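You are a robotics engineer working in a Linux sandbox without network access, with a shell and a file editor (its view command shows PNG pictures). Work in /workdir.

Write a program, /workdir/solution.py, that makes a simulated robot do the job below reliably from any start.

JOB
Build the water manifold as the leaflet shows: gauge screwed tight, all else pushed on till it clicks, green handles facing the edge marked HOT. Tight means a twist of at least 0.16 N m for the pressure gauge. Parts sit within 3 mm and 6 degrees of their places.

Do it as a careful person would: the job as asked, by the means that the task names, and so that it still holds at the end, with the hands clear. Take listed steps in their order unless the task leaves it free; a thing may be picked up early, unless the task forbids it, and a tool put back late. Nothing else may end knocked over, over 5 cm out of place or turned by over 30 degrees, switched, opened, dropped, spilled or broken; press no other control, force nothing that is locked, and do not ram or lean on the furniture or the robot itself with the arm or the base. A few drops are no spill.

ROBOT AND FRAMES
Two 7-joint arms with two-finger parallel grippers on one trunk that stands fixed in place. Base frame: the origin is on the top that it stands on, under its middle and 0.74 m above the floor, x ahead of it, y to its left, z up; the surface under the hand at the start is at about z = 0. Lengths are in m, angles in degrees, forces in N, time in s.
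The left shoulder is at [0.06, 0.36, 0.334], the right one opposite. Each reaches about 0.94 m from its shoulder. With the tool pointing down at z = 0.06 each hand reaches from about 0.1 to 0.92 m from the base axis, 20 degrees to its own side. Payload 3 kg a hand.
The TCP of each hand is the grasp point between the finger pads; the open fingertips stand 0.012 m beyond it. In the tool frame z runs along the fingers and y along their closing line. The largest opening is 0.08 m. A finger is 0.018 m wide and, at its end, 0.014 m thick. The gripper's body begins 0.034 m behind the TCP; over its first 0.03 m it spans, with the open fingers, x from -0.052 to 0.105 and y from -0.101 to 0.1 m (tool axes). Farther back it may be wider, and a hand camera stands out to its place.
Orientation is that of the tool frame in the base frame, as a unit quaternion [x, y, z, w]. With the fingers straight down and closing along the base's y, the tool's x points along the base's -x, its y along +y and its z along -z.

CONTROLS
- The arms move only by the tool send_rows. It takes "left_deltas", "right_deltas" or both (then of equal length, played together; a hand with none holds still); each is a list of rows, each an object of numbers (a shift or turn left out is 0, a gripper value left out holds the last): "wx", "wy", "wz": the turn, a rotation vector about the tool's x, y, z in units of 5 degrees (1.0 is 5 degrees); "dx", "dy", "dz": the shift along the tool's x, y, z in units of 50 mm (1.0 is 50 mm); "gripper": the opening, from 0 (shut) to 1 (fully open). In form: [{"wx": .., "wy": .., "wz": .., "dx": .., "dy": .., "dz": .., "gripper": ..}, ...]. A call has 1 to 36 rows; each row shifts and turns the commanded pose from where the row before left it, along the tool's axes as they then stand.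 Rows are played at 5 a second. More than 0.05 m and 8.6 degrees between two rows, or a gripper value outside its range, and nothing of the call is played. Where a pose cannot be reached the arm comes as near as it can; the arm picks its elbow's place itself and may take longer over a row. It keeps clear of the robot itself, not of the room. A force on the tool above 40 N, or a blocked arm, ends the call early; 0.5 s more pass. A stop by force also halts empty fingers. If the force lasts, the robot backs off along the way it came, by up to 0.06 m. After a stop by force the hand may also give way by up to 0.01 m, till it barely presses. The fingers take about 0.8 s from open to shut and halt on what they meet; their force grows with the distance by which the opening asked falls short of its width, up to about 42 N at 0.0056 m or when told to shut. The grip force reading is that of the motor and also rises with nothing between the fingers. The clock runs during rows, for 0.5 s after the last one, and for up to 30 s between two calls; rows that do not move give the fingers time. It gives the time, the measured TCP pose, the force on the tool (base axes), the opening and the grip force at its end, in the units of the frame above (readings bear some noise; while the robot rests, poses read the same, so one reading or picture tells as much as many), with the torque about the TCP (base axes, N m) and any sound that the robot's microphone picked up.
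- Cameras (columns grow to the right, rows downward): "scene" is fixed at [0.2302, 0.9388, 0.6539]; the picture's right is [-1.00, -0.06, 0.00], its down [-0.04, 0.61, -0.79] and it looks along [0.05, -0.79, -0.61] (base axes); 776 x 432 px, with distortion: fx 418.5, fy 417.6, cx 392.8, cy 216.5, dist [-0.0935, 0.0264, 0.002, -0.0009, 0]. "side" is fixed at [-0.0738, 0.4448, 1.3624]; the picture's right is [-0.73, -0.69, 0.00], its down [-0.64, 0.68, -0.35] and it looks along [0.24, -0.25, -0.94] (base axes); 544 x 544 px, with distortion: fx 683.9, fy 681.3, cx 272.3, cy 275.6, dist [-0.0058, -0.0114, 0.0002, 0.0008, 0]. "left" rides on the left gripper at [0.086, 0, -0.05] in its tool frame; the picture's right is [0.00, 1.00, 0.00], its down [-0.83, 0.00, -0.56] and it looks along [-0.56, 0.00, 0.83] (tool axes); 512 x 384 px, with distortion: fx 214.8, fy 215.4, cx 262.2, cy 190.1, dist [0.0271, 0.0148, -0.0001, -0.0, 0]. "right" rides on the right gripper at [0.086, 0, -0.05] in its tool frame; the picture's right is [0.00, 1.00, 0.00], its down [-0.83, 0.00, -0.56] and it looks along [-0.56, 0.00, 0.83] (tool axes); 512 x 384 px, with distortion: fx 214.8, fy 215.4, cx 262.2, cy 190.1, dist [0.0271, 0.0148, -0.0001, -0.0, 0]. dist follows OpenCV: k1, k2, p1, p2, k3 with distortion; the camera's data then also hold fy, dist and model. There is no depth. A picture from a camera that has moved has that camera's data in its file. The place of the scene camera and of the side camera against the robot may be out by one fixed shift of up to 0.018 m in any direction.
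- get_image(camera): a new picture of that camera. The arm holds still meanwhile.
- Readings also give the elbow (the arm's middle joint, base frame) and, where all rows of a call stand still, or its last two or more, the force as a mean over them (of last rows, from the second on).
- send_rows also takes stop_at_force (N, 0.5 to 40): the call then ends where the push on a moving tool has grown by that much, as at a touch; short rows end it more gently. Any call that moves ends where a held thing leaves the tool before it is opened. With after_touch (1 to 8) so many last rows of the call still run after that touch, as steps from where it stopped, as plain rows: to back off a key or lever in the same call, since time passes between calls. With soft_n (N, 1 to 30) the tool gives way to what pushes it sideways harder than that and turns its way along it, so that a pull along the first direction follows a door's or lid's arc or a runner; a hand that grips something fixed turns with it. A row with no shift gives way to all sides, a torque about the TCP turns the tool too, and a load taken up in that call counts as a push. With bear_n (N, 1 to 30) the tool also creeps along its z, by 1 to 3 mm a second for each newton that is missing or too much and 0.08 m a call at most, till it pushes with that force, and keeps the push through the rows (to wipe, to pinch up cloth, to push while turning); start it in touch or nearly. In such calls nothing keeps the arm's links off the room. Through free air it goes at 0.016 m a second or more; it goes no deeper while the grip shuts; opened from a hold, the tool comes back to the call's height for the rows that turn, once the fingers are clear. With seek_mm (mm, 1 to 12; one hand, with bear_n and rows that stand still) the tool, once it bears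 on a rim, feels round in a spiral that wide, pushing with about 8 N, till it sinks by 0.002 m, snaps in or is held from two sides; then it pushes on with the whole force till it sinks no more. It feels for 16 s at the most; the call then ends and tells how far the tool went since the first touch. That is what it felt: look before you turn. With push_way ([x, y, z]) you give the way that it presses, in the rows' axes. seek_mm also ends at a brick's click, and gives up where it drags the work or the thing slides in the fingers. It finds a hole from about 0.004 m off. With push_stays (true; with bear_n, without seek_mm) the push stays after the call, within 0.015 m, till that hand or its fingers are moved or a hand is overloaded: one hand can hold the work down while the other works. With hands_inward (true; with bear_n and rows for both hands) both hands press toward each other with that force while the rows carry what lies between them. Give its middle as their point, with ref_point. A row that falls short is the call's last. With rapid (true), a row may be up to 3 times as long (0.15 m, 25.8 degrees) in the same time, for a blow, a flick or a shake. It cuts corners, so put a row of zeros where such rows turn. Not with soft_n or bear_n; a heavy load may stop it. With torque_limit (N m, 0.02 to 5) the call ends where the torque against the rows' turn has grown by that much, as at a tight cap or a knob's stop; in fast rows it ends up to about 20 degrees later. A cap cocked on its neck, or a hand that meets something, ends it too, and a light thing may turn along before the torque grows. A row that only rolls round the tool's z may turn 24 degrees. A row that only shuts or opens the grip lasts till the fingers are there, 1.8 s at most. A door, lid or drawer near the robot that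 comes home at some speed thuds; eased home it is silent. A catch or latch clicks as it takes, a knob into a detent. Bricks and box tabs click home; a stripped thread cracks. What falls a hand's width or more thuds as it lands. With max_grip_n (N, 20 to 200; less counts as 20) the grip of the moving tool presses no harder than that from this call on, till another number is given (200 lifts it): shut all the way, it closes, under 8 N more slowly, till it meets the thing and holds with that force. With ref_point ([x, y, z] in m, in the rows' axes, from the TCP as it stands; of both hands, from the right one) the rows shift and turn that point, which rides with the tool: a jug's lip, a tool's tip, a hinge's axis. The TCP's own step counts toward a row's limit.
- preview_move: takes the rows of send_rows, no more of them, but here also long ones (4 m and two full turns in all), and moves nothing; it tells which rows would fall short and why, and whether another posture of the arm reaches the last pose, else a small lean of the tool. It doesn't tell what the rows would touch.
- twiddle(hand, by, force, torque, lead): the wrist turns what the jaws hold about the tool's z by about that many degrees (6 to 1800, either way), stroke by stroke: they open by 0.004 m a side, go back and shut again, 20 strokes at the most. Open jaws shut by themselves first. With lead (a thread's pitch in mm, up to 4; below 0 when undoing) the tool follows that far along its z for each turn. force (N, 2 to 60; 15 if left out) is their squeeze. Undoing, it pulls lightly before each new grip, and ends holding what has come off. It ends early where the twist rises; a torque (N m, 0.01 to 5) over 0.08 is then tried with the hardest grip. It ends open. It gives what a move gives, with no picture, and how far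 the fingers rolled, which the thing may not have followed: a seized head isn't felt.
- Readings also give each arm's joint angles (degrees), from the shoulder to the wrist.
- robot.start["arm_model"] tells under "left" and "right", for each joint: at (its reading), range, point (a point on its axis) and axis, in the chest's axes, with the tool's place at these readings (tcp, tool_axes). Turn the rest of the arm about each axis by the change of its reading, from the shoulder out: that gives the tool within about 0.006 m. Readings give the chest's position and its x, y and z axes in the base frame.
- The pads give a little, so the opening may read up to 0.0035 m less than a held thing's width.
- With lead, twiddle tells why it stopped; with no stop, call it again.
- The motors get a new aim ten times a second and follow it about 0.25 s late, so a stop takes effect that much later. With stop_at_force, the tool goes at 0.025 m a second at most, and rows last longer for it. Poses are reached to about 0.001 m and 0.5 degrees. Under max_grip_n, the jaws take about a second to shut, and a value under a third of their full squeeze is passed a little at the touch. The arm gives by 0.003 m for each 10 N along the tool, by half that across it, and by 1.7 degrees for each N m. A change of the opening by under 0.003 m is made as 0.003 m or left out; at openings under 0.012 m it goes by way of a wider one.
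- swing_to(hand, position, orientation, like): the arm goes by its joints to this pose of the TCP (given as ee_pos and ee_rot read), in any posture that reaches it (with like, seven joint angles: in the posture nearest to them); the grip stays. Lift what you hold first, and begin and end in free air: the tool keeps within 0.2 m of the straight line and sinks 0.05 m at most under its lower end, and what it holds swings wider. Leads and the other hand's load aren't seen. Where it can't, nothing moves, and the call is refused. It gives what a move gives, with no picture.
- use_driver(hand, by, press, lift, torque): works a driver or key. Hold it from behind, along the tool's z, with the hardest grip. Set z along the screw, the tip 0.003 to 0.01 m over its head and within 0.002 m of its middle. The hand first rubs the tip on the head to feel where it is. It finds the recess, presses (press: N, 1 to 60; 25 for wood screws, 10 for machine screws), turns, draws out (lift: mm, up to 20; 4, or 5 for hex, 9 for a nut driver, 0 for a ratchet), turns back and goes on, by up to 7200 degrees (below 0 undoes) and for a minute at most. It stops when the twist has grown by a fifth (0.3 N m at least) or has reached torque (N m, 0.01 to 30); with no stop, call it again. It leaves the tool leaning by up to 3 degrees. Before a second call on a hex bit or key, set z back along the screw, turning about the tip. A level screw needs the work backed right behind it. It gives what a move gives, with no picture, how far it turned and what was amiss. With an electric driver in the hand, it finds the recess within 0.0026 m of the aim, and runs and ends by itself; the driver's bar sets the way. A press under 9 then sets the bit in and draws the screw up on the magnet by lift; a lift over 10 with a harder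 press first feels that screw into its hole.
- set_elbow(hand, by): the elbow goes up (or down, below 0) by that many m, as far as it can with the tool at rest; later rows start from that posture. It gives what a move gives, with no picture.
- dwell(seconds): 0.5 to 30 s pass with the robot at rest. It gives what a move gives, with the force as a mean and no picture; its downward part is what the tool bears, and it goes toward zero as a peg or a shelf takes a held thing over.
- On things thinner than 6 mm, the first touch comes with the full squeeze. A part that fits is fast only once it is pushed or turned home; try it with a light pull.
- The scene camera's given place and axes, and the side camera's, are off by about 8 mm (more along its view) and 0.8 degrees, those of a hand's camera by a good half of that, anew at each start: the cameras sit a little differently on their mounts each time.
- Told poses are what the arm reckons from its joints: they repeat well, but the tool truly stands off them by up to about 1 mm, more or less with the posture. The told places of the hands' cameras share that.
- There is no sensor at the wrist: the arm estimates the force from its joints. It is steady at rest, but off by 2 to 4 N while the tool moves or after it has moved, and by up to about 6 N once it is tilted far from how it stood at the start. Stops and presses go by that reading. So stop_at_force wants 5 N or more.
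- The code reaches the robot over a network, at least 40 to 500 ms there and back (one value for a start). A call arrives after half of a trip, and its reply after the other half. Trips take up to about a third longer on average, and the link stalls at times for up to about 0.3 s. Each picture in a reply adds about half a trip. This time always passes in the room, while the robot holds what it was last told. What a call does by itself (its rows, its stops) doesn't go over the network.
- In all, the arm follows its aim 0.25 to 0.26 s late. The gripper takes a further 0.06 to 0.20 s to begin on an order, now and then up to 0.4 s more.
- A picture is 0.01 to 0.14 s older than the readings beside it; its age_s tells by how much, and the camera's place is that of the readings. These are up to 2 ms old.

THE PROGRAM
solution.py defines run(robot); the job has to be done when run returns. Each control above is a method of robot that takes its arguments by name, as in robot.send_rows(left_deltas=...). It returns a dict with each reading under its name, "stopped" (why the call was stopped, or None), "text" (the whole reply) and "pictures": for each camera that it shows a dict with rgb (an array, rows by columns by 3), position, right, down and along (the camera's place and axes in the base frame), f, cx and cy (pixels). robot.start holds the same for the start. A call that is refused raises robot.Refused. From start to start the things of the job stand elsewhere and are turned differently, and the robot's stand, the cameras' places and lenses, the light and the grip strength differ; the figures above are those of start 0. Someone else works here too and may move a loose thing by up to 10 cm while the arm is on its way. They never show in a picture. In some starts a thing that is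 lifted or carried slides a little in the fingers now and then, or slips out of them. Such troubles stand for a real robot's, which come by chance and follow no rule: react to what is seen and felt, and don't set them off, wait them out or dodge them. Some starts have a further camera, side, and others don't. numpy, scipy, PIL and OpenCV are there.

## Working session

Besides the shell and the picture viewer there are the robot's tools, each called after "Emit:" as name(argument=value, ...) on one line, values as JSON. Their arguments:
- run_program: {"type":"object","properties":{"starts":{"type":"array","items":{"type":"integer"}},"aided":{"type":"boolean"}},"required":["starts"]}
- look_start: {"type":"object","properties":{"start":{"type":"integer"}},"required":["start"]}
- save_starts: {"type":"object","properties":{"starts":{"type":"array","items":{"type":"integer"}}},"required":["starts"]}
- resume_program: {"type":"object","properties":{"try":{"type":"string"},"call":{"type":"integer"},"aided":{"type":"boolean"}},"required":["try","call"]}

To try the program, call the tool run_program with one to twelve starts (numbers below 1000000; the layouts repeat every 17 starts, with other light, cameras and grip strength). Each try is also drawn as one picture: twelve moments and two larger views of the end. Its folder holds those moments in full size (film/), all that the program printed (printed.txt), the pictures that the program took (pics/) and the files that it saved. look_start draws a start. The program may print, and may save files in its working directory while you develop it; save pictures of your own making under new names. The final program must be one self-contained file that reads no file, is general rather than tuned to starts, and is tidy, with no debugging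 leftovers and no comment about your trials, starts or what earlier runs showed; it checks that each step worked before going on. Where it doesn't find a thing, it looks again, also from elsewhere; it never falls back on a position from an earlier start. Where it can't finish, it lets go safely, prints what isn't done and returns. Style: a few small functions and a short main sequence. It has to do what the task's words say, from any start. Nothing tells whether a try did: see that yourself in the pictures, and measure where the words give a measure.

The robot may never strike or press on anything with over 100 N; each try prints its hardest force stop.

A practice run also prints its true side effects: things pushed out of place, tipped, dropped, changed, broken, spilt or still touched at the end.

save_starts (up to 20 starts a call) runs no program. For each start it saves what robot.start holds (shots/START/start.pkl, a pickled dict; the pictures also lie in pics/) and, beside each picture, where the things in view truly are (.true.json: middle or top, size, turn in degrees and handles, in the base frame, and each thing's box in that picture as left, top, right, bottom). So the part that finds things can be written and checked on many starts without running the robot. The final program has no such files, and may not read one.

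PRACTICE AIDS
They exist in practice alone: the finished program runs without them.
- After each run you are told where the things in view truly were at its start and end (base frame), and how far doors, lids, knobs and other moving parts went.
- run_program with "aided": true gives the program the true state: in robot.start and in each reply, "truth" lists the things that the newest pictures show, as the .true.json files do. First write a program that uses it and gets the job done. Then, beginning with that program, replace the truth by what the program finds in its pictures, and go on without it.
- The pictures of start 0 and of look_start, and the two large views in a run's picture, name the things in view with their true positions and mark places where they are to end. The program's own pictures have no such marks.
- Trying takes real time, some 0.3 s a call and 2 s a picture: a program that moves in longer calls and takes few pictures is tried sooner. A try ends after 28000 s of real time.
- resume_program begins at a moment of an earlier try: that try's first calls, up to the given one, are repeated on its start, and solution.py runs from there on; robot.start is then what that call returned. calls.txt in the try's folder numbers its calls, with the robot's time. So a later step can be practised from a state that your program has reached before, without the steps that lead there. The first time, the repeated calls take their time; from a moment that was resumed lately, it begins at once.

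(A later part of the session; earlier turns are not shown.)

```bash
cd /workdir && cat src/30_sight.py src/35_parts.py
```

```text
# ---------------------------------------------------------------- pictures

WHITE, DARK, COPPER, BRASS, GREEN, RED, BLUE, COLOURED = range(8)
FINGER_OUTLINE = [(.01, -.001, .013), (.01, .016, .013), (.011, -.001, -.01), (.011, .019, -.01),
                  (.013, .008, -.034), (.013, .032, -.034)]


def ramp(values, low, high):
    return np.clip((values - low) / (high - low), 0, 1)


def balanced(rgb):
    """The picture scaled so that its grey parts, mostly the table, read (1, 1, 1)."""
    rgb = rgb.astype(np.float32) + 1
    pixels = rgb[::4, ::4].reshape(-1, 3)
    white = np.ones(3)
    for width in (0.45, 0.3, 0.2, 0.1, 0.1):
        tint = pixels / white
        white = np.median(pixels[np.ptp(tint, axis=1) < width * tint.mean(1)], 0)
    return (rgb / white).astype(np.float32)


def colour_maps(rgb):
    """How well each pixel shows each of the colours, from 0 to 1."""
    hue, strength, light = cv2.split(cv2.cvtColor(cv2.GaussianBlur(rgb, (0, 0), 0.6), cv2.COLOR_RGB2HSV))

    def tone(middle, flat, zero, weak, strong):
        return ramp(np.abs((hue - middle + 180) % 360 - 180), zero, flat) * ramp(strength, weak, strong)

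    plain = ramp(strength, 0.45, 0.2)
    return np.stack([plain * ramp(light, 1.05, 1.35), ramp(light, 1.0, 0.6) * ramp(strength, 0.6, 0.35),
                     tone(21, 4, 10, 0.35, 0.52), tone(40, 6, 12, 0.43, 0.53), tone(125, 35, 60, 0.1, 0.25),
                     tone(2, 8, 15, 0.3, 0.55), tone(222, 20, 35, 0.2, 0.45), 1 - plain], -1)


class Picture:
    """A picture of a hand camera, with the hand as it then stood."""

    def __init__(self, data, arm):
        self.arm, self.tool, self.opening = arm, arm.tool, arm.opening
        self.covers = Part(arm.load.kind, arm.tool @ arm.load.frame).solids() if arm.load else []
        self.told = pose(data["position"], np.transpose([data["right"], data["down"], data["along"]]))
        self.focal = np.array([data["f"], data.get("fy", data["f"])])
        self.middle = np.array([data["cx"], data["cy"]])
        self.lens = np.array(data.get("dist", [0.0] * 5), float)
        self.rgb = balanced(data["rgb"])
        self.colours = colour_maps(self.rgb)
        self.shades = cv2.GaussianBlur(np.log(self.rgb + 0.15), (0, 0), 0.7)

    @property
    def camera(self):
        error = self.arm.mount_error
        return self.told @ pose(error[:3], Rot.from_rotvec(error[3:]).as_matrix())

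    def of_load(self):
        """The same picture in the tool's frame, with the load as a thing to look at."""
        picture = copy.copy(self)
        picture.told, picture.tool, picture.covers = inverse(self.tool) @ self.told, np.eye(4), []
        return picture

    def without(self, solids):
        """The same picture with these solids covered up."""
        picture = copy.copy(self)
        picture.covers = self.covers + solids
        return picture

    def project(self, points):
        camera = self.camera
        local = (points - camera[:3, 3]) @ camera[:3, :3]
        flat = local[..., :2] / np.maximum(local[..., 2:], 1e-4)
        square = np.minimum(dot(flat, flat), 4)
        k1, k2, p1, p2, k3 = self.lens
        skew = 2 * flat * (flat @ [[p2], [p1]]) + square * [p2, p1]
        return (flat * (1 + square * (k1 + square * (k2 + square * k3))) + skew) * self.focal + self.middle

    def rays(self, pixels):
        flat = cv2.undistortPoints(((pixels - self.middle) / self.focal)[:, None], np.eye(3), self.lens)[:, 0]
        return unit(np.c_[flat, np.ones(len(flat))] @ self.camera[:3, :3].T)

    def open_view(self):
        """1 for the pixels that neither the hand nor anything that is covered up hides, else 0."""
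        mask = np.ones(self.rgb.shape[:2], np.float32)
        mask[:2] = mask[-2:] = mask[:, :2] = mask[:, -2:] = 0
        finger = np.array([(x * wide, self.opening / 2 + y, z) for x in (-1, 1) for wide, y, z in FINGER_OUTLINE])
        blocks = [placed(self.tool, finger[corners] * [1, side, 1]) for side in (-1, 1)
                  for corners in ([0, 1, 2, 3, 6, 7, 8, 9], [2, 3, 4, 5, 8, 9, 10, 11])]
        for block in blocks + [solid.corners() for solid in self.covers]:
            if (placed(inverse(self.told), block)[:, 2] < 0.01).any():
                continue
            pixels = np.clip(self.project(block), -2000, 2000)
            cv2.fillConvexPoly(mask, cv2.convexHull(pixels.astype(np.int32)), 0)
        mask[int(self.project(placed(self.tool, [0.02, 0, -0.03]))[1]):] = 0
        return mask

    def shows(self, point, radius, slant):
        """Whether the point lies in open view, with this much round it, at most so many degrees off straight below."""
        return (angle_between(self.camera[:3, 3] - point, UP) < slant
                and self.sample(self.open_view(), grid(level(point), radius, radius / 2)).min() == 1)

    def sample(self, image, points):
        """The image's values where a grid of points (rows, columns, 3) falls."""
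        pixels = self.project(points).astype(np.float32)
        return cv2.remap(image, pixels[..., 0], pixels[..., 1], cv2.INTER_LINEAR)


def grid(frame, half, spacing):
    """Points spread over the frame's x-y plane."""
    x, y = (np.arange(-round(h / spacing), round(h / spacing) + 1) * spacing for h in np.broadcast_to(half, 2))
    return frame[:3, 3] + x[:, None, None] * frame[:3, 0] + y[:, None] * frame[:3, 1]


def mean_view(pictures, image_of, points):
    """An image of each picture, laid on the grid of points and averaged over the pictures that see them."""
    seen = [p.sample(p.open_view(), points) for p in pictures]
    total = sum(p.sample(image_of(p), points) * s for p, s in zip(pictures, seen))
    return total / np.maximum(sum(seen, np.zeros(points.shape[:2], np.float32)), 1)


def peak(values, points):
    return points[np.unravel_index(values.argmax(), values.shape)], values.max()


# ---------------------------------------------------------------- the board

# The board's frame lies under its middle; its -x points to the edge marked HOT. Ports count from 1.
BAR_X = {"hot": -0.048, "cold": 0.048}
PORT_TOP, CLAMP_Y = 0.079, 0.116
WORK_AREA = (np.array([0.36, 0.15, 0.0]), (0.34, 0.55))  # middle and half sides
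TABLE_AREA = (np.array([0.36, 0.15, 0.0]), (0.45, 0.65))


def port(bar, number):
    return np.array([BAR_X[bar], 0.058 * (3.5 - number), PORT_TOP])


SPIGOTS = np.array([port(bar, n) for bar in BAR_X for n in range(1, 7) if (bar, n) != ("cold", 6)])


def find_board(pictures):
    """The board's rough frame: two copper bars, with red clamps on the hot one and blue on the cold one."""
    spacing = 0.003
    points = grid(level(WORK_AREA[0] + 0.048 * UP), WORK_AREA[1], spacing)
    marks = {COPPER: [(x, y, weight) for x, weight in ((-.048, 1), (.048, 1), (0, -1), (-.09, -.5), (.09, -.5))
                      for y in np.linspace(-.17, .17, 18)] + [(x, y, -2) for x in (-.048, .048) for y in (-.2, .2)],
             RED: [(BAR_X["hot"], y, 8) for y in (-CLAMP_Y, CLAMP_Y)],
             BLUE: [(BAR_X["cold"], y, 8) for y in (-CLAMP_Y, CLAMP_Y)]}
    maps = {c: np.pad(ndimage.gaussian_filter(mean_view(pictures, lambda p: p.colours[..., c], points), 1), 80) for c in marks}
    found = []
    for yaw in range(-180, 180, 2):
        score = 0
        for colour, spots in marks.items():
            offsets = np.round(np.array(spots)[:, :2] @ turn(UP, yaw)[:2, :2].T / spacing).astype(int) + 80
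            for (i, j), spot in zip(offsets, spots):
                score = score + spot[2] * maps[colour][i:i + points.shape[0], j:j + points.shape[1]]
        centre, best = peak(score, points)
        found.append((best, yaw, centre * FLAT))
    best, yaw, centre = max(found, key=lambda f: f[0])
    if best < 25:
        raise Trouble("the board is not in sight")
    return pose(centre, turn(UP, yaw))


def spigot_response(picture, points, spacing):
    """How well each point of a grid is the middle of a spigot's dark end."""
    radius, blur = 0.0064, max(0.0005, spacing)
    away = norm(grid(np.eye(4), radius + 3 * blur, spacing), axis=-1) - radius
    ring = away * np.exp(-0.5 * (away / blur) ** 2)
    ring = np.where(ring > 0, ring / ring[ring > 0].sum(), -ring / ring[ring < 0].sum())
    return cv2.filter2D(picture.sample(picture.rgb @ np.float32([1, 0, -0.7]), points), -1, ring)


def spigots_seen(picture, board, slack):
    """(spigot, pixel) for each spigot in the picture, searched as one pattern first and then one by one."""
    spots = [(spigot, at) for spigot, at in zip(SPIGOTS, placed(board, SPIGOTS)) if picture.shows(at, 0.008, 55)]
    if not spots:
        return []
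    offsets = grid(np.eye(4), slack + 0.009, 0.001)
    together = sum(ndimage.maximum_filter(spigot_response(picture, at + offsets, 0.001), 5) for _, at in spots)
    shift = peak(ndimage.gaussian_filter(together, 1)[9:-9, 9:-9], offsets[9:-9, 9:-9])[0]
    seen = []
    for spigot, at in spots:
        points = grid(level(at + shift), 0.013, 0.0002)
        middle, response = peak(spigot_response(picture, points, 0.0002)[42:-42, 42:-42], points[42:-42, 42:-42])
        if response > 0.1:
            seen.append((spigot, picture.project(middle)))
    return seen


def calibrate(arm, pictures, board, yaw_doubt=1.0):
    """Fits how the arm's camera sits on its mount, and the board's frame, to the spigots in the pictures."""
    def frame(values):
        arm.mount_error = values[:6]
        return board @ pose([*values[6:8], 0], turn(UP, np.degrees(values[8])))

    def misses(values, sights, stray):
        trial = frame(values)
        pixels = np.concatenate([(p.project(placed(trial, spigots)) - seen).ravel() for p, spigots, seen in sights])
        return np.r_[stray * np.arctan(pixels / stray), values[:6] / 0.01, values[8] / yaw_doubt]

    values = np.r_[arm.mount_error, 0, 0, 0]
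    for slack in (0.024, 0.012, 0.002):
        sights = [(p, spigots_seen(p, frame(values), slack)) for p in pictures]
        sights = [(p, *map(np.array, zip(*seen))) for p, seen in sights if len(seen) >= 3]
        if not sights:
            raise Trouble("the %s camera does not see the spigots" % arm.hand)
        fit = least_squares(misses, values, args=(sights, slack * 400), x_scale=1e-3)
        values = fit.x
    if len(fit.fun) < 40 or np.median(np.abs(fit.fun)) > 0.6:
        raise Trouble("the %s camera's pictures do not fit the board" % arm.hand)
    return frame(values)


# ---------------------------------------------------------------- the leaflet's stand

LEAFLET_WIDTH, LEAFLET_HEIGHT, LEAFLET_LEAN = 0.42, 0.31, 30


def crossings(a, b):
    """Points in space where the rays of like features in two pictures meet."""
    sift = cv2.SIFT_create(contrastThreshold=0.02)
    (spots_a, marks_a), (spots_b, marks_b) = (
        sift.detectAndCompute(np.clip(p.rgb.mean(2) * 128, 0, 255).astype(np.uint8), p.open_view().astype(np.uint8))
        for p in (a, b))
    pairs = cv2.BFMatcher(crossCheck=True).match(marks_a, marks_b)
    rays_a = a.rays(np.array([spots_a[pair.queryIdx].pt for pair in pairs]))
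    rays_b = b.rays(np.array([spots_b[pair.trainIdx].pt for pair in pairs]))
    across, baseline = np.cross(rays_a, rays_b), b.camera[:3, 3] - a.camera[:3, 3]
    points = a.camera[:3, 3] + rays_a * dot(np.cross(baseline, rays_b), across) / dot(across, across)
    return points[np.abs(unit(across) @ baseline) < 0.005]


def find_leaflet(row, pictures):
    """The leaning leaflet and the stand behind it, as a box: its plane from a row of pictures, its ends from all."""
    points = np.vstack([crossings(a, b) for a, b in zip(row, row[1:])])
    points = points[(points[:, 2] > 0) & (points[:, 2] < 0.28)]
    planes = []
    for yaw in np.arange(-90, 90, 0.25):
        axes = turn(UP, yaw) @ turn([0, 1, 0], LEAFLET_LEAN)
        alike = np.exp(-(np.subtract.outer(points @ axes[:, 0], points @ axes[:, 0]) / 0.003) ** 2)
        planes.append((alike.sum(1).max(), points[alike[alike.sum(1).argmax()] > 0.3], axes))
    _, printed, axes = max(planes, key=lambda plane: plane[0])
    if len(printed) < 30:
        raise Trouble("the leaflet is not in sight")
    foot = np.median(printed @ axes, 0) @ axes.T
    foot -= axes[:, 2] * foot[2] / axes[2, 2]
    shifts, half = np.linspace(-0.4, 0.4, 401), round(LEAFLET_WIDTH / 0.004)
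    sheet = mean_view(pictures, lambda p: p.shades[..., 1], grid(pose(foot + 0.06 * axes[:, 2], axes[:, [2, 1, 0]]), (0.07, 0.4), 0.002))
    lower_edge = ramp(np.abs(ndimage.gaussian_filter(sheet, 1, order=(2, 0))[:18]).max(0), 0.01, 0.03)
    sides = ramp(np.median(np.abs(ndimage.gaussian_filter(sheet, 1.5, order=(0, 1))[12:]), 0), 0, 0.02)
    covered = (np.abs(np.subtract.outer(shifts, (printed - foot) @ axes[:, 1])) < LEAFLET_WIDTH / 2).mean(1)
    fits = ndimage.uniform_filter1d(lower_edge, 2 * half) + covered + 0.1 * np.roll(sides, half) * np.roll(sides, -half)
    foot += axes[:, 1] * shifts[fits.argmax()]
    return Box(foot + axes @ [0.06, 0, LEAFLET_HEIGHT / 2], axes, (0.064, LEAFLET_WIDTH / 2 + 0.008, LEAFLET_HEIGHT / 2))


# ---------------------------------------------------------------- the parts

@dataclass(eq=False)
class Kind:
    """A kind of part. Its frame lies at its foot, with z along it and x toward the handle, if it has one."""
    name: str
    outline: list  # from the foot's middle to the top's: (radius, height, colour of the surface that ends there)
    body: tuple  # where it is widest and is held: (radius, from height, to height, colour)
    grip_at: float
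    tilts: tuple = (0, 90, 180)  # in which it can rest
    stands_at: float = 0.0
    handle: Box = None

    def __post_init__(self):
        self.radius, self.length = max(r for r, _, _ in self.outline), self.outline[-1][1]
        self.rims, self.flanks = [], []
        ends = [np.array([r, 0.0, z]) for r, z, _ in [(0, 0, None)] + self.outline]
        faces = [(b - a, np.cross([0, 1, 0], unit(b - a)), colour)
                 for a, b, (_, _, colour) in zip(ends, ends[1:], self.outline)]
        for k, (way, normal, colour) in enumerate(faces):
            if colour is None:
                continue
            for end, inward, j in ((ends[k], way, k - 1), (ends[k + 1], -way, k + 1)):
                if end[0]:
                    beyond = faces[j][1] * (faces[j][2] == colour)
                    for spin in np.linspace(0, 360, 8 + int(end[0] / 0.0012), endpoint=False):
                        self.rims.append(np.r_[(np.array([end, [0, 1, 0], inward, normal, beyond]) @ turn(UP, spin).T).ravel(), colour])
            count = int((ends[k + 1] - ends[k])[2] / 0.005)
            self.flanks += [(*(ends[k] + t * (ends[k + 1] - ends[k]))[::2], colour) for t in (np.arange(count) + 0.5) / count]
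        radius, low, high, _ = self.body
        self.core = np.array([(0, 0, z, min(z, self.length - z, next(r for r, top, _ in self.outline if top >= z)))
                              for z in np.linspace(0.005, self.length - 0.005, 8)])
        self.balls = list(self.core) + [(*(radius - 0.005) * turn(UP, spin)[:2, 0], z, 0.005)
                                        for z in (low + 0.005, high - 0.005) for spin in range(0, 360, 45)]
        if self.handle:
            self.balls += [(*(self.handle.centre + z * UP), 0.006) for z in (-0.01, 0, 0.01)]
            for normal, beyond in ((a, b) for a in SIX_WAYS for b in SIX_WAYS if a @ b == 0):
                along = np.cross(normal, beyond)
                for t in np.linspace(-0.7, 0.7, 6) if along[2] else [0]:
                    point = self.handle.centre + (normal + beyond + t * along) * self.handle.half
                    self.rims.append(np.r_[point, along, -2 * beyond * self.handle.half, normal, beyond, GREEN])
        self.rims, self.flanks, self.balls = map(np.array, (self.rims, self.flanks, self.balls))

    def at_rest(self, tilt, yaw, height):
        """Its frame where it rests at a tilt, with the point at this height of its axis over the origin."""
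        axes = turn(UP, yaw) @ turn([0, 1, 0], tilt)
        lowest = min(z * axes[2, 2] - r * np.sin(np.radians(tilt)) for r, z, _ in self.outline)
        return pose(-height * axes[:, 2] * FLAT - lowest * UP, axes)

    def edges(self, eyes):
        """For each eye (n, 3) in the part's frame, its edges: points, steps across their faces, colours, which are seen."""
        rims = np.broadcast_to(self.rims, (len(eyes),) + self.rims.shape)
        point, along, inward, normal, beyond = (rims[..., k:k + 3] for k in range(0, 15, 3))
        sight = unit(eyes[:, None] - point)
        seen = (dot(normal, sight) > 0.1) & (dot(beyond, sight) <= 0)
        across = np.cross(along, sight)
        across *= dot(across, inward) / (dot(across, across) + 1e-9)

        radius, height, colour = np.tile(self.flanks, (2, 1)).T[..., None]
        side = np.repeat([1, -1], len(self.flanks))[:, None]
        away = norm(eyes[:, None, :2], axis=-1, keepdims=True) + 1e-9
        toward, ratio = eyes[:, None] * FLAT / away, np.minimum(radius / away, 1)
        out = ratio * toward + side * np.sqrt(1 - ratio ** 2) * np.cross(UP, toward)
        point = np.concatenate([point, radius * out + height * UP], 1)
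        seen = np.concatenate([seen, ratio < 0.5], 1)[..., 0] & ~self.hides(point, eyes[:, None] - point)
        return point, np.concatenate([across, -2 * radius * out], 1), np.r_[self.rims[:, 15], colour[:, 0]].astype(int), seen

    def hides(self, points, ways):
        radius, low, high, _ = self.body
        limits = np.sort((np.array([low + 0.001, high - 0.001]) - points[..., 2:]) / (ways[..., 2:] + 1e-9), -1)
        first, last = np.maximum(limits[..., :1], 0), limits[..., 1:]
        nearest = np.clip(-dot(points[..., :2], ways[..., :2]) / dot(ways[..., :2], ways[..., :2]), first, last)
        return (first < last)[..., 0] & (norm((points + nearest * ways)[..., :2], axis=-1) < radius - 0.0015)


COLLAR = [(.008, 0, None), (.012, 0, DARK), (.013, .0035, DARK)]
GAUGE = Kind("gauge", [(.006, 0, BRASS), (.006, .0265, BRASS), (.025, .0265, DARK), (.025, .0464, DARK),
                       (.023, .0464, None), (0, .0464, WHITE)], (.025, .0265, .0464, WHITE), 0.038,
             tilts=(0, 54, 90, 180), stands_at=0.008)
STOP = Kind("end stop", COLLAR + [(.013, .026, BRASS), (.0095, .03, BRASS), (0, .03, BRASS)], (.013, 0, .026, BRASS), 0.02)
VALVE = Kind("valve", COLLAR + [(.013, .0565, BRASS), (.012, .06, WHITE), (.008, .06, WHITE), (0, .06, COLOURED)],
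             (.013, 0, .06, BRASS), 0.048, handle=Box(np.array([.022, 0, .031]), np.eye(3), np.array([.0025, .004, .015])))
ARRESTOR = Kind("arrestor", COLLAR + [(.013, .02, BRASS), (.011, .02, BRASS), (.011, .096, COPPER),
                                      (.006, .106, COPPER), (0, .106, COPPER)], (.011, 0, .096, COPPER), 0.087, (0, 91))
BLUE_STUB, RED_STUB = (
    Kind(name, [(.0064, 0, DARK), (.008, 0, colour), (.008, .1, colour), (.0064, .1, colour), (0, .1, DARK)],
         (.008, 0, .1, colour), 0.085, (0, 90)) for name, colour in (("blue stub", BLUE), ("red stub", RED)))
KINDS = (GAUGE, VALVE, ARRESTOR, BLUE_STUB, RED_STUB, STOP)


@dataclass(eq=False)
class Part:
    kind: Kind
    frame: np.ndarray

    @property
    def foot(self):
        return self.frame[:3, 3]

    @property
    def middle(self):
        return placed(self.frame, np.mean(self.kind.body[1:3]) * UP)

    @property
    def tilt(self):
        return angle_between(self.frame[:3, 2], UP)

    def solids(self):
        (radius, low, _, _), handle, axes = self.kind.body, self.kind.handle, self.frame[:3, :3]
        solids = [Rod(placed(self.frame, low * UP), axes[:, 2], radius, self.kind.length - low)]
        solids += [Rod(self.foot, axes[:, 2], self.kind.outline[0][0], low)] if low else []
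        return solids + ([Box(placed(self.frame, handle.centre), axes, handle.half)] if handle else [])

    def balls(self):
        return carried(self.kind.balls, self.frame[None])[0]


def likeness(kind, frames, pictures, blur=0.0, lenient=0.0):
    """How well the pictures show the kind's edges at each of the frames (n, 4, 4), from 0 to 1."""
    total, weight = np.zeros(len(frames)), np.zeros(len(frames))
    for picture in pictures:
        view = picture.open_view()
        middles = frames[:, :3, 3] + frames[:, :3, 2] * kind.length * 0.7
        inside = np.flatnonzero(picture.sample(view, middles[None])[0] > 0.5)
        if not len(inside):
            continue
        axes, feet = frames[inside, :3, :3], frames[inside, None, :3, 3]
        eyes = ((picture.camera[:3, 3] - feet) @ axes)[:, 0]
        point, inward, colour, seen = kind.edges(eyes)
        pixel = norm(eyes[:, None] - point, axis=-1, keepdims=True) / picture.focal[0]
        width = norm(inward, axis=-1, keepdims=True) + 1e-9
        edge, step = (picture.project((point + s * inward / width * pixel) @ axes.swapaxes(1, 2) + feet) for s in (0, 1))
        near = np.maximum(1.3, blur / pixel)
        deep = np.maximum(near, np.minimum(3, width / pixel / 2))

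        def across(image, reach):
            return [cv2.remap(image, (edge + s * reach * (step - edge)).astype(np.float32), None, cv2.INTER_LINEAR) for s in (1, -1)]

        seen &= np.minimum(*across(view, deep)) > 0.5
        contrast = norm(np.subtract(*across(picture.shades, near)), axis=-1)
        member, member_out = (values[:, np.arange(len(colour)), colour] for values in across(picture.colours, deep))
        fits = (lenient + (1 - lenient) * member * (1 - 0.85 * member_out)) * contrast / (contrast + 0.25)
        counts = seen * (ramp(width / pixel, -1, 3) / pixel)[..., 0]
        total[inside] += (fits * counts).sum(1)
        weight[inside] += counts.sum(1) + 0.03 * (1 / pixel[..., 0]).sum(1)
    return total / np.maximum(weight, 1e-9)


def refine(kind, frame, pictures, pivot, spread, rounds=7, lenient=0.0):
    """The frame that fits best near the given one, and its likeness.

    It may shift (m) along and turn (degrees) about the axes of the pivot frame, by about the six values of spread.
    """
    rng = np.random.default_rng(0)
    middle, width = np.zeros(6), np.array(spread, float)
    count = 40 * np.count_nonzero(spread)
    for blur in np.geomspace(max(spread[:3]) / 2, 0.0003, rounds):
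        trials = middle + width * rng.normal(size=(count, 6))
        trials[0] = middle
        best = trials[np.argsort(-likeness(kind, varied(frame, pivot, trials), pictures, blur, lenient))[:count // 8]]
        middle, width = best.mean(0), 0.35 * width + 0.7 * best.std(0)
    found = varied(frame, pivot, middle[None])
    return found[0], likeness(kind, found, pictures)[0]


def varied(frame, pivot, changes):
    moves = np.tile(np.eye(4), (len(changes), 1, 1))
    moves[:, :3, 3], moves[:, :3, :3] = changes[:, :3], Rot.from_rotvec(changes[:, 3:], degrees=True).as_matrix()
    return pivot @ moves @ inverse(pivot) @ frame


def likely_frames(kind, tilt, pictures, points):
    """Frames of the kind resting at a tilt on each point of a grid that has its colour."""
    height = kind.length * (0.3 if tilt else 0.8)
    colour = int(min(kind.flanks, key=lambda flank: abs(flank[1] - height))[2]) if tilt else kind.body[3]
    rests = np.array([kind.at_rest(tilt, yaw, height) for yaw in (range(0, 360, 20) if tilt % 180 else [0])])
    rests[:, 2, 3] += 0 if tilt else kind.stands_at
    shown = mean_view(pictures, lambda p: cv2.dilate(p.colours[..., colour], np.ones((5, 5))),
                      points + placed(rests[0], height * UP))
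    frames = np.tile(rests, (np.count_nonzero(shown > 0.4), 1, 1))
    frames[:, :3, 3] += np.repeat(points[shown > 0.4], len(rests), 0)
    return frames


def turned_to_handle(kind, frame, pictures):
    """The frame, spun about its z till its x points to the middle of the green handle."""
    if not kind.handle:
        return frame
    spins = np.arange(-180, 180, 2)
    frames = varied(frame, frame, np.outer(spins, [0, 0, 0, 0, 0, 1]))
    spots = kind.handle.centre + np.outer(np.linspace(-0.014, 0.014, 8), UP)
    green = np.zeros(len(spins))
    for picture in pictures:
        eyes = ((picture.camera[:3, 3] - frame[:3, 3]) @ frames[:, :3, :3])[:, None]
        shown = picture.sample(picture.colours[..., GREEN], spots @ frames[:, :3, :3].swapaxes(1, 2) + frame[:3, 3])
        green += ((shown - 0.1) * ~kind.hides(spots, eyes - spots)).mean(1) / (eyes ** 2).sum((1, 2))
    best = spins[ndimage.gaussian_filter1d(green, 3, mode="wrap").argmax()]
    away = (spins - best + 180) % 360 - 180
    weights = np.maximum(green - 0.3 * green.max(), 0) * (np.abs(away) < 25) + 1e-9
    return frame @ level(np.zeros(3), best + np.average(away, weights=weights))


def fitted_to(kind, frame, pictures):
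    """The part that fits best near a rough frame, and its likeness. One that stands on end stays on end."""
    on_end = abs(frame[2, 2]) > 0.999
    spread = np.array([.002, .002, 0, 0, 0, 0] if on_end else [.002, .002, .003, 7, 7, 0])
    for scale in (1,) if on_end else (1, 0.5):
        frame = turned_to_handle(kind, frame, pictures)
        frame, score = refine(kind, frame, pictures, pose(Part(kind, frame).middle, frame[:3, :3]), scale * spread, 5)
    return Part(kind, turned_to_handle(kind, frame, pictures)), score


def parts_seen(kind, frames, pictures, count):
    """(part, likeness) for the frames that look most like the kind and differ from each other, best first."""
    scores = np.concatenate([[]] + [likeness(kind, frames[k:k + 500], pictures, 0.002) for k in range(0, len(frames), 500)])
    found = []
    while len(found) < count and scores.max(initial=0) > 0.1:
        frame = frames[scores.argmax()]
        found.append(fitted_to(kind, frame, pictures))
        scores[(norm(frames[:, :3, 3] - frame[:3, 3], axis=1) < 1.6 * kind.radius) & (frames[:, :3, 2] @ frame[:3, 2] > 0.85)] = 0
    return sorted(found, key=lambda pair: -pair[1])
```

```bash
cd /workdir && cat src/40_arm.py src/50_bench.py
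```

```text
# ---------------------------------------------------------------- moving an arm

PARKED = {"left": np.array([0.0, -35, -50, 135, -30, 70, -35]), "right": np.array([0.0, -25, 0, 130, 0, 75, 0])}
OPEN = 0.08
GENTLE = 12  # N: moves near things end at this force
SIGHT_LINE = unit(np.array([-0.4, 0.0, 0.92]))  # in tool axes: the middle of what the fingers leave free to see
LOW_AIR = Box(np.zeros(3), np.eye(3), (3, 3, 0.05))  # not travelled through, as things get moved about in it


class Arm:
    def __init__(self, robot, hand, bench):
        self.robot, self.hand, self.bench = robot, hand, bench
        self.mount_error = np.zeros(6)
        self.board = None  # the board's frame, as this arm measures it
        self.load = None  # the part in the fingers, with its frame in the tool's
        self.refused = np.zeros((0, 7))  # postures that the robot would not go through
        self.read(robot.start)
        self.lens_at = placed(inverse(self.tool), robot.start["pictures"][hand]["position"])

    @property
    def other(self):
        return self.bench.arms[HANDS[self.hand == "right"]]

    def read(self, reply):
        self.reply = reply
        self.tool = pose(reply[self.hand + "_ee_pos"], Rot.from_quat(reply[self.hand + "_ee_rot"]).as_matrix())
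        self.aim = self.tool  # the commanded frame, from which rows count
        self.joints = np.array(reply[self.hand + "_joint angles"], float)
        self.opening = reply[self.hand + "_width"]
        self.force = np.array(reply[self.hand + "_force"], float)
        if self.load and (self.opening < 0.006 or "left the tool" in str(reply["stopped"])):
            kind, self.load = self.load.kind, None
            self.bench.lost_at = self.tool[:3, 3] * FLAT
            raise Trouble("the %s slipped out of the %s hand" % (kind.name, self.hand))
        return reply

    def tool_balls(self):
        balls = hand_balls(self.opening)
        return np.vstack([balls, self.load.balls()]) if self.load else balls

    def clearance(self, joints, tool_balls, solids, other_joints):
        """Free room round the arm in each posture, beyond what the robot itself keeps free."""
        balls = arm_balls(self.hand, joints, tool_balls)
        far = balls[:, 20:len(LINK_BALLS) + len(PALM_BALLS) + 2 * len(FINGER_BALLS)]
        other = arm_balls(self.other.hand, other_joints, hand_balls(OPEN))[0, 1:]
        from_refused = np.abs(joints[:, None] - self.refused).max(2).min(1, initial=360)
        return np.min([room_gap(balls[:, 10:], solids), ball_gap(far, FEET) - FOOT_ROOM,
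                       ball_gap(far[:, 3:], balls[:, :11]) - SELF_ROOM, ball_gap(balls[:, 5:], other) - ARM_ROOM,
                       0.002 * (from_refused - 5), 0.01 * joint_margin(joints)], 0)

    def posture_for(self, frames, tool_balls, solids, room=0.002, near=None):
        """The best posture at the first tool frame from which the arm can follow all of them, and its cost."""
        track = np.stack([postures(self.hand, f[:3, 3], f[:3, :3]) for f in frames], 1)
        margin = joint_margin(track).min(1)
        usable = (margin > 3) & (np.abs(np.diff(track, axis=1)).max((1, 2), initial=0) < 25)
        track, margin = track[usable], margin[usable]
        first = track[:, 0]
        cost = 0.15 * np.maximum(15 - margin, 0) + np.abs(first) @ [.004, 0, .008, 0, .008, 0, .004]
        cost += 0.02 * np.maximum(15 - first[:, 5], 0)
        if near is not None:
            cost += 0.003 * np.abs(first - near).sum(1)
        for k in np.argsort(cost)[:24:3]:
            if self.clearance(track[k], tool_balls, solids, PARKED[self.other.hand]).min() > room:
                return first[k], cost[k]
        return None, np.inf

    def raised(self, joints, height):
        """The nearest posture with the tool straight above where it is in this one."""
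        frame = link_frames(self.hand, joints)[0, 7]
        choice = postures(self.hand, frame[:3, 3] * FLAT + height * UP, frame[:3, :3])
        away = np.where(joint_margin(choice) > 3, np.abs(choice - joints).sum(1), np.inf)
        return choice[away.argmin()] if away.min() < np.inf and height > frame[2, 3] else joints

    def route(self, goal):
        """Postures that lead to the goal by straight, free joint moves, as low and direct as may be."""
        solids, balls = self.bench.solids() + [LOW_AIR], self.tool_balls()
        ends = np.array([self.joints, goal])
        at_ends = np.minimum(self.clearance(ends, balls, solids, self.other.joints), 0.02)

        def free(a, b):
            steps = np.linspace(a, b, int(np.abs(b - a).max() / 2) + 2)
            away = np.abs(steps[:, None] - ends).max(2)
            need = np.minimum(0.02, (at_ends - 0.002 + 0.001 * np.maximum(away - 2, 0)).min(1))
            return all((self.clearance(steps[k::4], balls, solids, self.other.joints) >= need[k::4]).all()
                       for k in range(min(4, len(steps))))

        top = link_frames(self.hand, ends)[:, 7, 2, 3].max()
        for path in itertools.chain([ends], ([ends[0], *(self.raised(end, top + extra) for end in ends), ends[1]]
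                                             for extra in (0, 0.03, 0.06, 0.1, 0.15))):
            if all(map(free, path, path[1:])):
                return shortened(path, free)
        return shortened(tree_path(ends, free, np.random.default_rng(int(self.reply["time_s"] * 10))), free)

    def swing(self, joints, halvings=2):
        """One straight joint move, made in halves where the robot refuses it. False if it refuses those too."""
        frame = link_frames(self.hand, joints)[0, 7]
        try:
            self.read(self.robot.swing_to(hand=self.hand, position=frame[:3, 3].tolist(), like=joints.tolist(),
                                          orientation=Rot.from_matrix(frame[:3, :3]).as_quat().tolist()))
        except self.robot.Refused:
            note("REF", self.hand, self.joints.round().tolist(), joints.round().tolist())
            if not halvings:
                self.refused = np.vstack([self.refused, joints])
            return halvings and self.swing((self.joints + joints) / 2, halvings - 1) and self.swing(joints, halvings - 1)
        note_off(self, joints)
        if self.reply["stopped"]:
            raise Trouble("the %s arm was stopped on its way" % self.hand)
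        self.aim = frame
        return True

    def travel(self, goal):
        """Goes to a posture, with the other arm out of the way; a load is carried in short, slow moves."""
        if np.abs(goal - self.joints).max() < 0.5:
            return
        if np.abs(self.other.joints - PARKED[self.other.hand]).max() > 10 and goal is not PARKED[self.hand]:
            self.other.travel(PARKED[self.other.hand])
        for _ in range(4):
            path, stops = self.route(goal), []
            for a, b in zip(path, path[1:]):
                way = norm(np.diff(link_frames(self.hand, np.linspace(a, b, 9))[:, 7, :3, 3], axis=0), axis=1).sum()
                count = max(np.abs(b - a).max() / 70, way / 0.08 if self.load else 0)
                stops += list(np.linspace(a, b, int(count) + 2)[1:])
            if all(map(self.swing, stops)):
                return
        raise Trouble("the robot refuses the %s arm's way" % self.hand)

    def send(self, rows, **options):
        return self.read(self.robot.send_rows(**{self.hand + "_deltas": rows}, **options))

    def line(self, frame, step=0.03, **options):
        """Leads the tool straight to the frame, in rows of at most this length."""
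        axes, way = self.aim[:3, :3], frame[:3, 3] - self.aim[:3, 3]
        spin = Rot.from_matrix(axes.T @ frame[:3, :3]).as_rotvec(degrees=True)
        count = int(min(30, np.ceil(max(norm(way) / step, norm(spin) / 7, 1))))
        rows = []
        for _ in range(count):
            values = np.r_[axes.T @ way / count / 0.05, spin / count / 5]
            rows.append(dict(zip(("dx", "dy", "dz", "wx", "wy", "wz"), values.tolist())))
            axes = axes @ Rot.from_rotvec(spin / count, degrees=True).as_matrix()
        if not self.send(rows, **options)["stopped"]:
            self.aim = frame
        return self.reply

    def ease_to(self, frame):
        if self.line(frame, stop_at_force=GENTLE)["stopped"] or norm(self.tool[:3, 3] - frame[:3, 3]) > 0.004:
            raise Trouble("the %s hand met something" % self.hand)

    def rise(self, height):
        self.line(shifted(self.aim, height * UP), stop_at_force=2 * GENTLE)

    def set_opening(self, opening):
        aim = self.aim
        self.send([{"gripper": float(np.clip(opening / OPEN, 0, 1))}])
        self.aim = aim

    def look(self):
        return Picture(self.robot.get_image(camera=self.hand)["pictures"][self.hand], self)

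    def look_at(self, point, distance, attitudes):
        """A list of one picture of the point, in the first attitude (yaw, lean) that the arm can take, or of none."""
        for yaw, lean in attitudes:
            axes = attitude(yaw * MIRROR[self.hand], lean)
            frame = pose(point - axes @ (self.lens_at + distance * SIGHT_LINE), axes)
            joints, cost = self.posture_for([frame], self.tool_balls(), self.bench.solids(), room=0.015)
            if cost < 2.6:
                self.travel(joints)
                return [self.look()]
        return []


def tree_path(ends, free, rng):
    """A free path between two postures, found by growing a tree from each toward the other."""
    trees = [[ends[0]]], [[ends[1]]]
    for attempt in range(2000):
        side = attempt % 2
        aim = ends[0] + rng.uniform(-0.2, 1.2) * (ends[1] - ends[0]) + rng.normal(0, rng.uniform(10, 50), 7)
        aim = np.clip(aim, JOINT_RANGE[:, 0] + 4, JOINT_RANGE[:, 1] - 4)
        branch = min(trees[side], key=lambda b: norm(b[-1] - aim))
        node = branch[-1] + (aim - branch[-1]) * min(1, 45 / norm(aim - branch[-1]))
        if free(branch[-1], node):
            trees[side].append(branch + [node])
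            facing = min(trees[1 - side], key=lambda b: norm(b[-1] - node))
            if free(node, facing[-1]):
                note("TREE", attempt)
                return (branch + [node] + facing[::-1])[::1 - 2 * side]
    raise Trouble("there is no free way for the arm")


def shortened(path, free):
    short, k = [path[0]], 0
    while k < len(path) - 1:
        k = next(j for j in range(len(path) - 1, k, -1) if j == k + 1 or free(path[k], path[j]))
        short.append(path[k])
    return short


# ---------------------------------------------------------------- the bench

@dataclass(eq=False)
class Place:
    """Where a part belongs: on which port, at what height its foot meets it, and how much deeper it is home."""
    kind: Kind
    bar: str
    number: int
    mouth: float = PORT_TOP
    depth: float = 0.019
    part: Part = None  # what has been put on
    fast: bool = False  # it has clicked, or is tight
    tries: int = 0
    done: bool = False

    def __str__(self):
        return "%s on %s port %d" % (self.kind.name, self.bar, self.number)

    def frame(self, board):
        return board @ level(port(self.bar, self.number) * FLAT + (self.mouth - self.depth) * UP, 180)


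def leaflet_steps():
    valves = {"cold": (2, 3, 4), "hot": (2, 4, 5)}
    return [[Place(GAUGE, "cold", 6, depth=0.01)],
            [Place(STOP, "cold", 5), Place(STOP, "hot", 3), Place(STOP, "hot", 6)],
            *([Place(VALVE, bar, n) for n in valves[bar]] for bar in ("cold", "hot")),
            [Place(ARRESTOR, "cold", 1), Place(ARRESTOR, "hot", 1)],
            *([Place(kind, bar, n, mouth=0.12) for n in valves[bar]]
              for kind, bar in ((BLUE_STUB, "cold"), (RED_STUB, "hot")))]


FROM_ABOVE = [(0, 30), (0, 15), (30, 30), (-30, 30), (90, 30), (0, 0), (-90, 30), (180, 15)]
FROM_THREE_SIDES = [[(yaw + more, lean) for lean in (0, 15) for more in (0, 30, -30, 60, -60)] for yaw in (0, 110, -110)]
SURE, LIKELY, ABSENT = 0.29, 0.2, 0.12  # likenesses


class Bench:
    """What is known of the things on the table."""

    def __init__(self, robot):
        self.arms = {hand: Arm(robot, hand, self) for hand in HANDS}
        self.steps = leaflet_steps()
        self.places = [place for places in self.steps for place in places]
        self.fixtures, self.racks, self.holes, self.loose = [], [], [], []
        self.upset = False
        self.lost_at = None  # where a part was last known to be
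        self.unseen = [Box(np.array([0.62, 0.15, 0.0]), np.eye(3), (0.32, 0.45, 0.27)),
                       Box(np.array([0.4, 0.15, 0.0]), np.eye(3), (0.27, 0.5, 0.11))]

    @property
    def board(self):
        return self.arms["right"].board

    @property
    def parts(self):
        return self.loose + [place.part for place in self.places if place.part]

    def things(self, but=None):
        """The solids that stand on the table, racks aside."""
        return TRUNK + PEDESTALS + self.fixtures + [solid for part in self.parts if part is not but for solid in part.solids()]

    def solids(self, but=None):
        return [TABLE] + WORKSPACE_SIDES + self.unseen + self.racks + self.things(but)

    def missing(self, kind):
        known = self.parts + [arm.load for arm in self.arms.values() if arm.load]
        return sum(place.kind is kind for place in self.places) - sum(part.kind is kind for part in known)

    def in_the_open(self, points, but=None):
        """Which points of the table, near the board, leave a hand room to work."""
        x, y, _ = np.moveaxis(placed(inverse(self.board), points), -1, 0)
        return ((np.abs(x - 0.015) < 0.185) & (np.abs(y) < 0.42) & (room_over(points, PEDESTALS) > 0.16)
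                & (room_over(points, TRUNK) > 0.1) & (room_over(points, self.racks + self.things(but), (0.01, 0.1, 0.2)) > 0.045))

    def survey(self):
        """Finds the leaflet and the board from high above, then the cameras' mounts and the parts from closer by."""
        right = self.arms["right"]
        high = [p for y in (-0.05, 0.1, 0.25) for p in right.look_at(np.array([0.36, y, 0]), 0.41, [(0, 15), (0, 25)])]
        board = calibrate(right, high, find_board(high))
        self.unseen[0] = find_leaflet(high, high)
        pictures = []
        for arm in self.arms.values():
            near = placed(board, [0, 0, PORT_TOP]) - [0, 0.05 * MIRROR[arm.hand], 0]
            views = [p for distance, attitudes in (
                (0.2, [(0, 30), (0, 15)]), (0.17, [(90, 30), (90, 15), (60, 15)]), (0.2, [(170, 15), (150, 0)]),
                (0.17, [(-60, 15), (-60, 0), (-40, 15)])) for p in arm.look_at(near, distance, attitudes)]
            arm.board = board = calibrate(arm, views + high, board) if arm is right else calibrate(arm, views, board, 0.002)
            pictures += views + self.look_round(arm)
        self.fixtures = board_solids(self.board) + [find_leaflet(high, high + pictures)]
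        for kind in KINDS:
            frames = likely_frames(kind, 0, pictures, grid(level(WORK_AREA[0]), WORK_AREA[1], 0.003))
            found = parts_seen(kind, self.possible(kind, frames), pictures, 9)
            self.loose += [part for part, score in found[:self.missing(kind)] if score > SURE]
        self.holes = [Part(part.kind, part.frame) for part in self.loose if part.kind not in (VALVE, STOP)]
        self.racks = [Box(hole.foot * FLAT, self.board[:3, :3], (0.028, 0.028, 0.02)) for hole in self.holes]
        self.unseen = []
        for part in self.loose:
            if part.kind.handle and not any(picture.shows(part.middle, 0.02, 30) for picture in pictures):
                pictures += self.views_of(part.middle, 0.2, [FROM_ABOVE])
                part.frame = fitted_to(part.kind, part.frame, pictures)[0].frame

    def look_round(self, arm):
        """Pictures of the table round the board's end on the arm's side."""
        side = -MIRROR[arm.hand] * np.sign(arm.board[1, 1])
        aims = placed(arm.board, [(0.085, 0.28 * side, 0.05), (-0.115, 0.28 * side, 0.05), (-0.015, 0.37 * side, 0.05)])
        return [p for aim in aims for p in arm.look_at(aim, 0.23, FROM_ABOVE)]

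    def views_of(self, point, distance, sides):
        """Pictures of a point from each side that can be reached, by the arm that is at work or else the nearer."""
        views = []
        for arm in sorted(self.arms.values(), key=lambda a: norm(a.tool[:3, 3] - point) + norm(FOOT[a.hand] - point) / 2):
            if len(views) < min(2, len(sides)) and not arm.other.load:
                views += [p for side in sides for p in arm.look_at(point, distance, side) or arm.look_at(point, distance + 0.08, side)]
        return views

    def possible(self, kind, frames):
        """Those of the frames at which a part would not stick in something else."""
        return frames[room_gap(carried(kind.core, frames), self.things()) > -0.005]

    def find(self, kind, pictures, middle, half):
        """(part, likeness) of what looks like the kind in an area, however it rests on the table, board or racks."""
        board, *bars, leaflet = self.fixtures
        unknown = [p.without(bars + [leaflet] + [solid for part in self.parts for solid in part.solids()]) for p in pictures]
        points = grid(level(middle * FLAT), half, 0.003)
        frames = [likely_frames(kind, tilt, unknown, points) for tilt in kind.tilts]
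        for height, tilt in itertools.product((0.005, 0.019, 0.04, 0.06), {*kind.tilts, 65, 80, 100, 115}):
            raised = likely_frames(kind, tilt, unknown, points + height * UP)
            frames.append(raised[np.abs(room_gap(carried(kind.core, raised), self.racks + [board] + bars)) < 0.004])
        frames = self.possible(kind, np.vstack(frames))
        note("frames", kind.name, len(frames))
        frames = frames[np.random.default_rng(0).permutation(len(frames))[:20000]]
        return [(part, score) for part, score in parts_seen(kind, frames, pictures, 6)
                if len(self.possible(kind, part.frame[None]))]

    def forget(self, part):
        self.loose = [other for other in self.loose if other is not part]
        for place in self.places:
            if place.part is part:
                place.part = None

    def lose(self, part):
        self.forget(part)
        self.lost_at = part.middle * FLAT
        raise Trouble("a %s is not where it was" % part.kind.name)

    def gone(self, part, pictures):
        """Whether the pictures show the part's place without the part."""
        top, others = placed(part.frame, 0.9 * part.kind.length * UP), self.things(but=part)
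        clear = [p for p in pictures if p.shows(top, 0.02, 45) and p.shows(part.middle, 0.02, 45)
                 and room_over(np.linspace(part.middle, p.camera[:3, 3], 30), others, [0]).min() > 0.005]
        return bool(clear) and likeness(part.kind, part.frame[None], clear, 0.0015)[0] < ABSENT

    def overviews(self):
        """Sets of pictures of one stretch of the table after another, first of where something was lost."""
        if self.lost_at is not None:
            yield self.views_of(self.lost_at, 0.24, FROM_THREE_SIDES)
        for arm in sorted(self.arms.values(), key=lambda a: norm(a.tool[:3, 3] - self.board[:3, 3])):
            yield self.look_round(arm)
        for x, y in ((0, -.1), (0, .1), (-.2, 0), (.25, -.35), (0, -.55), (-.25, -.35), (.25, .35), (0, .5), (-.25, .38), (.4, 0)):
            yield self.views_of(placed(self.board, [x, y, 0]), 0.3, FROM_THREE_SIDES)

    def search(self):
        """Finds every part that is missing, taking a close look at each thing that may be one."""
        for pictures in self.overviews():
            self.loose = [part for part in self.loose if not self.gone(part, pictures)]
            for kind in KINDS:
                while self.missing(kind) and self.confirm(self.find(kind, pictures, *TABLE_AREA)):
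                    pass
            if not any(map(self.missing, KINDS)):
                self.lost_at = None
                return
        raise Trouble("a %s is nowhere to be seen" % next(filter(self.missing, KINDS)).name)

    def confirm(self, candidates):
        """Looks closely at the likeliest candidate, and notes the part there if there is one."""
        for rough, score in candidates[:1]:
            note("rough", rough.kind.name, score, rough.middle, rough.tilt)
            views = self.views_of(rough.middle, 0.15, FROM_THREE_SIDES) if score > LIKELY else []
            found = self.find(rough.kind, views, rough.middle, 0.05) if views else []
            note_found(found)
            if found and found[0][1] > SURE - 0.04:
                self.loose.append(found[0][0])
                return True
        return False


def board_solids(board):
    solids = [Box(board[:3, 3], board[:3, :3], (0.11, 0.2, 0.018))]
    for bar, x in BAR_X.items():
        solids.append(Box(placed(board, [x, 0, 0.037]), board[:3, :3], (0.016, 0.18, 0.02)))
        solids += [Rod(placed(board, port(bar, n) * FLAT), UP, 0.0095, PORT_TOP) for n in range(1, 7)]
    return solids
```

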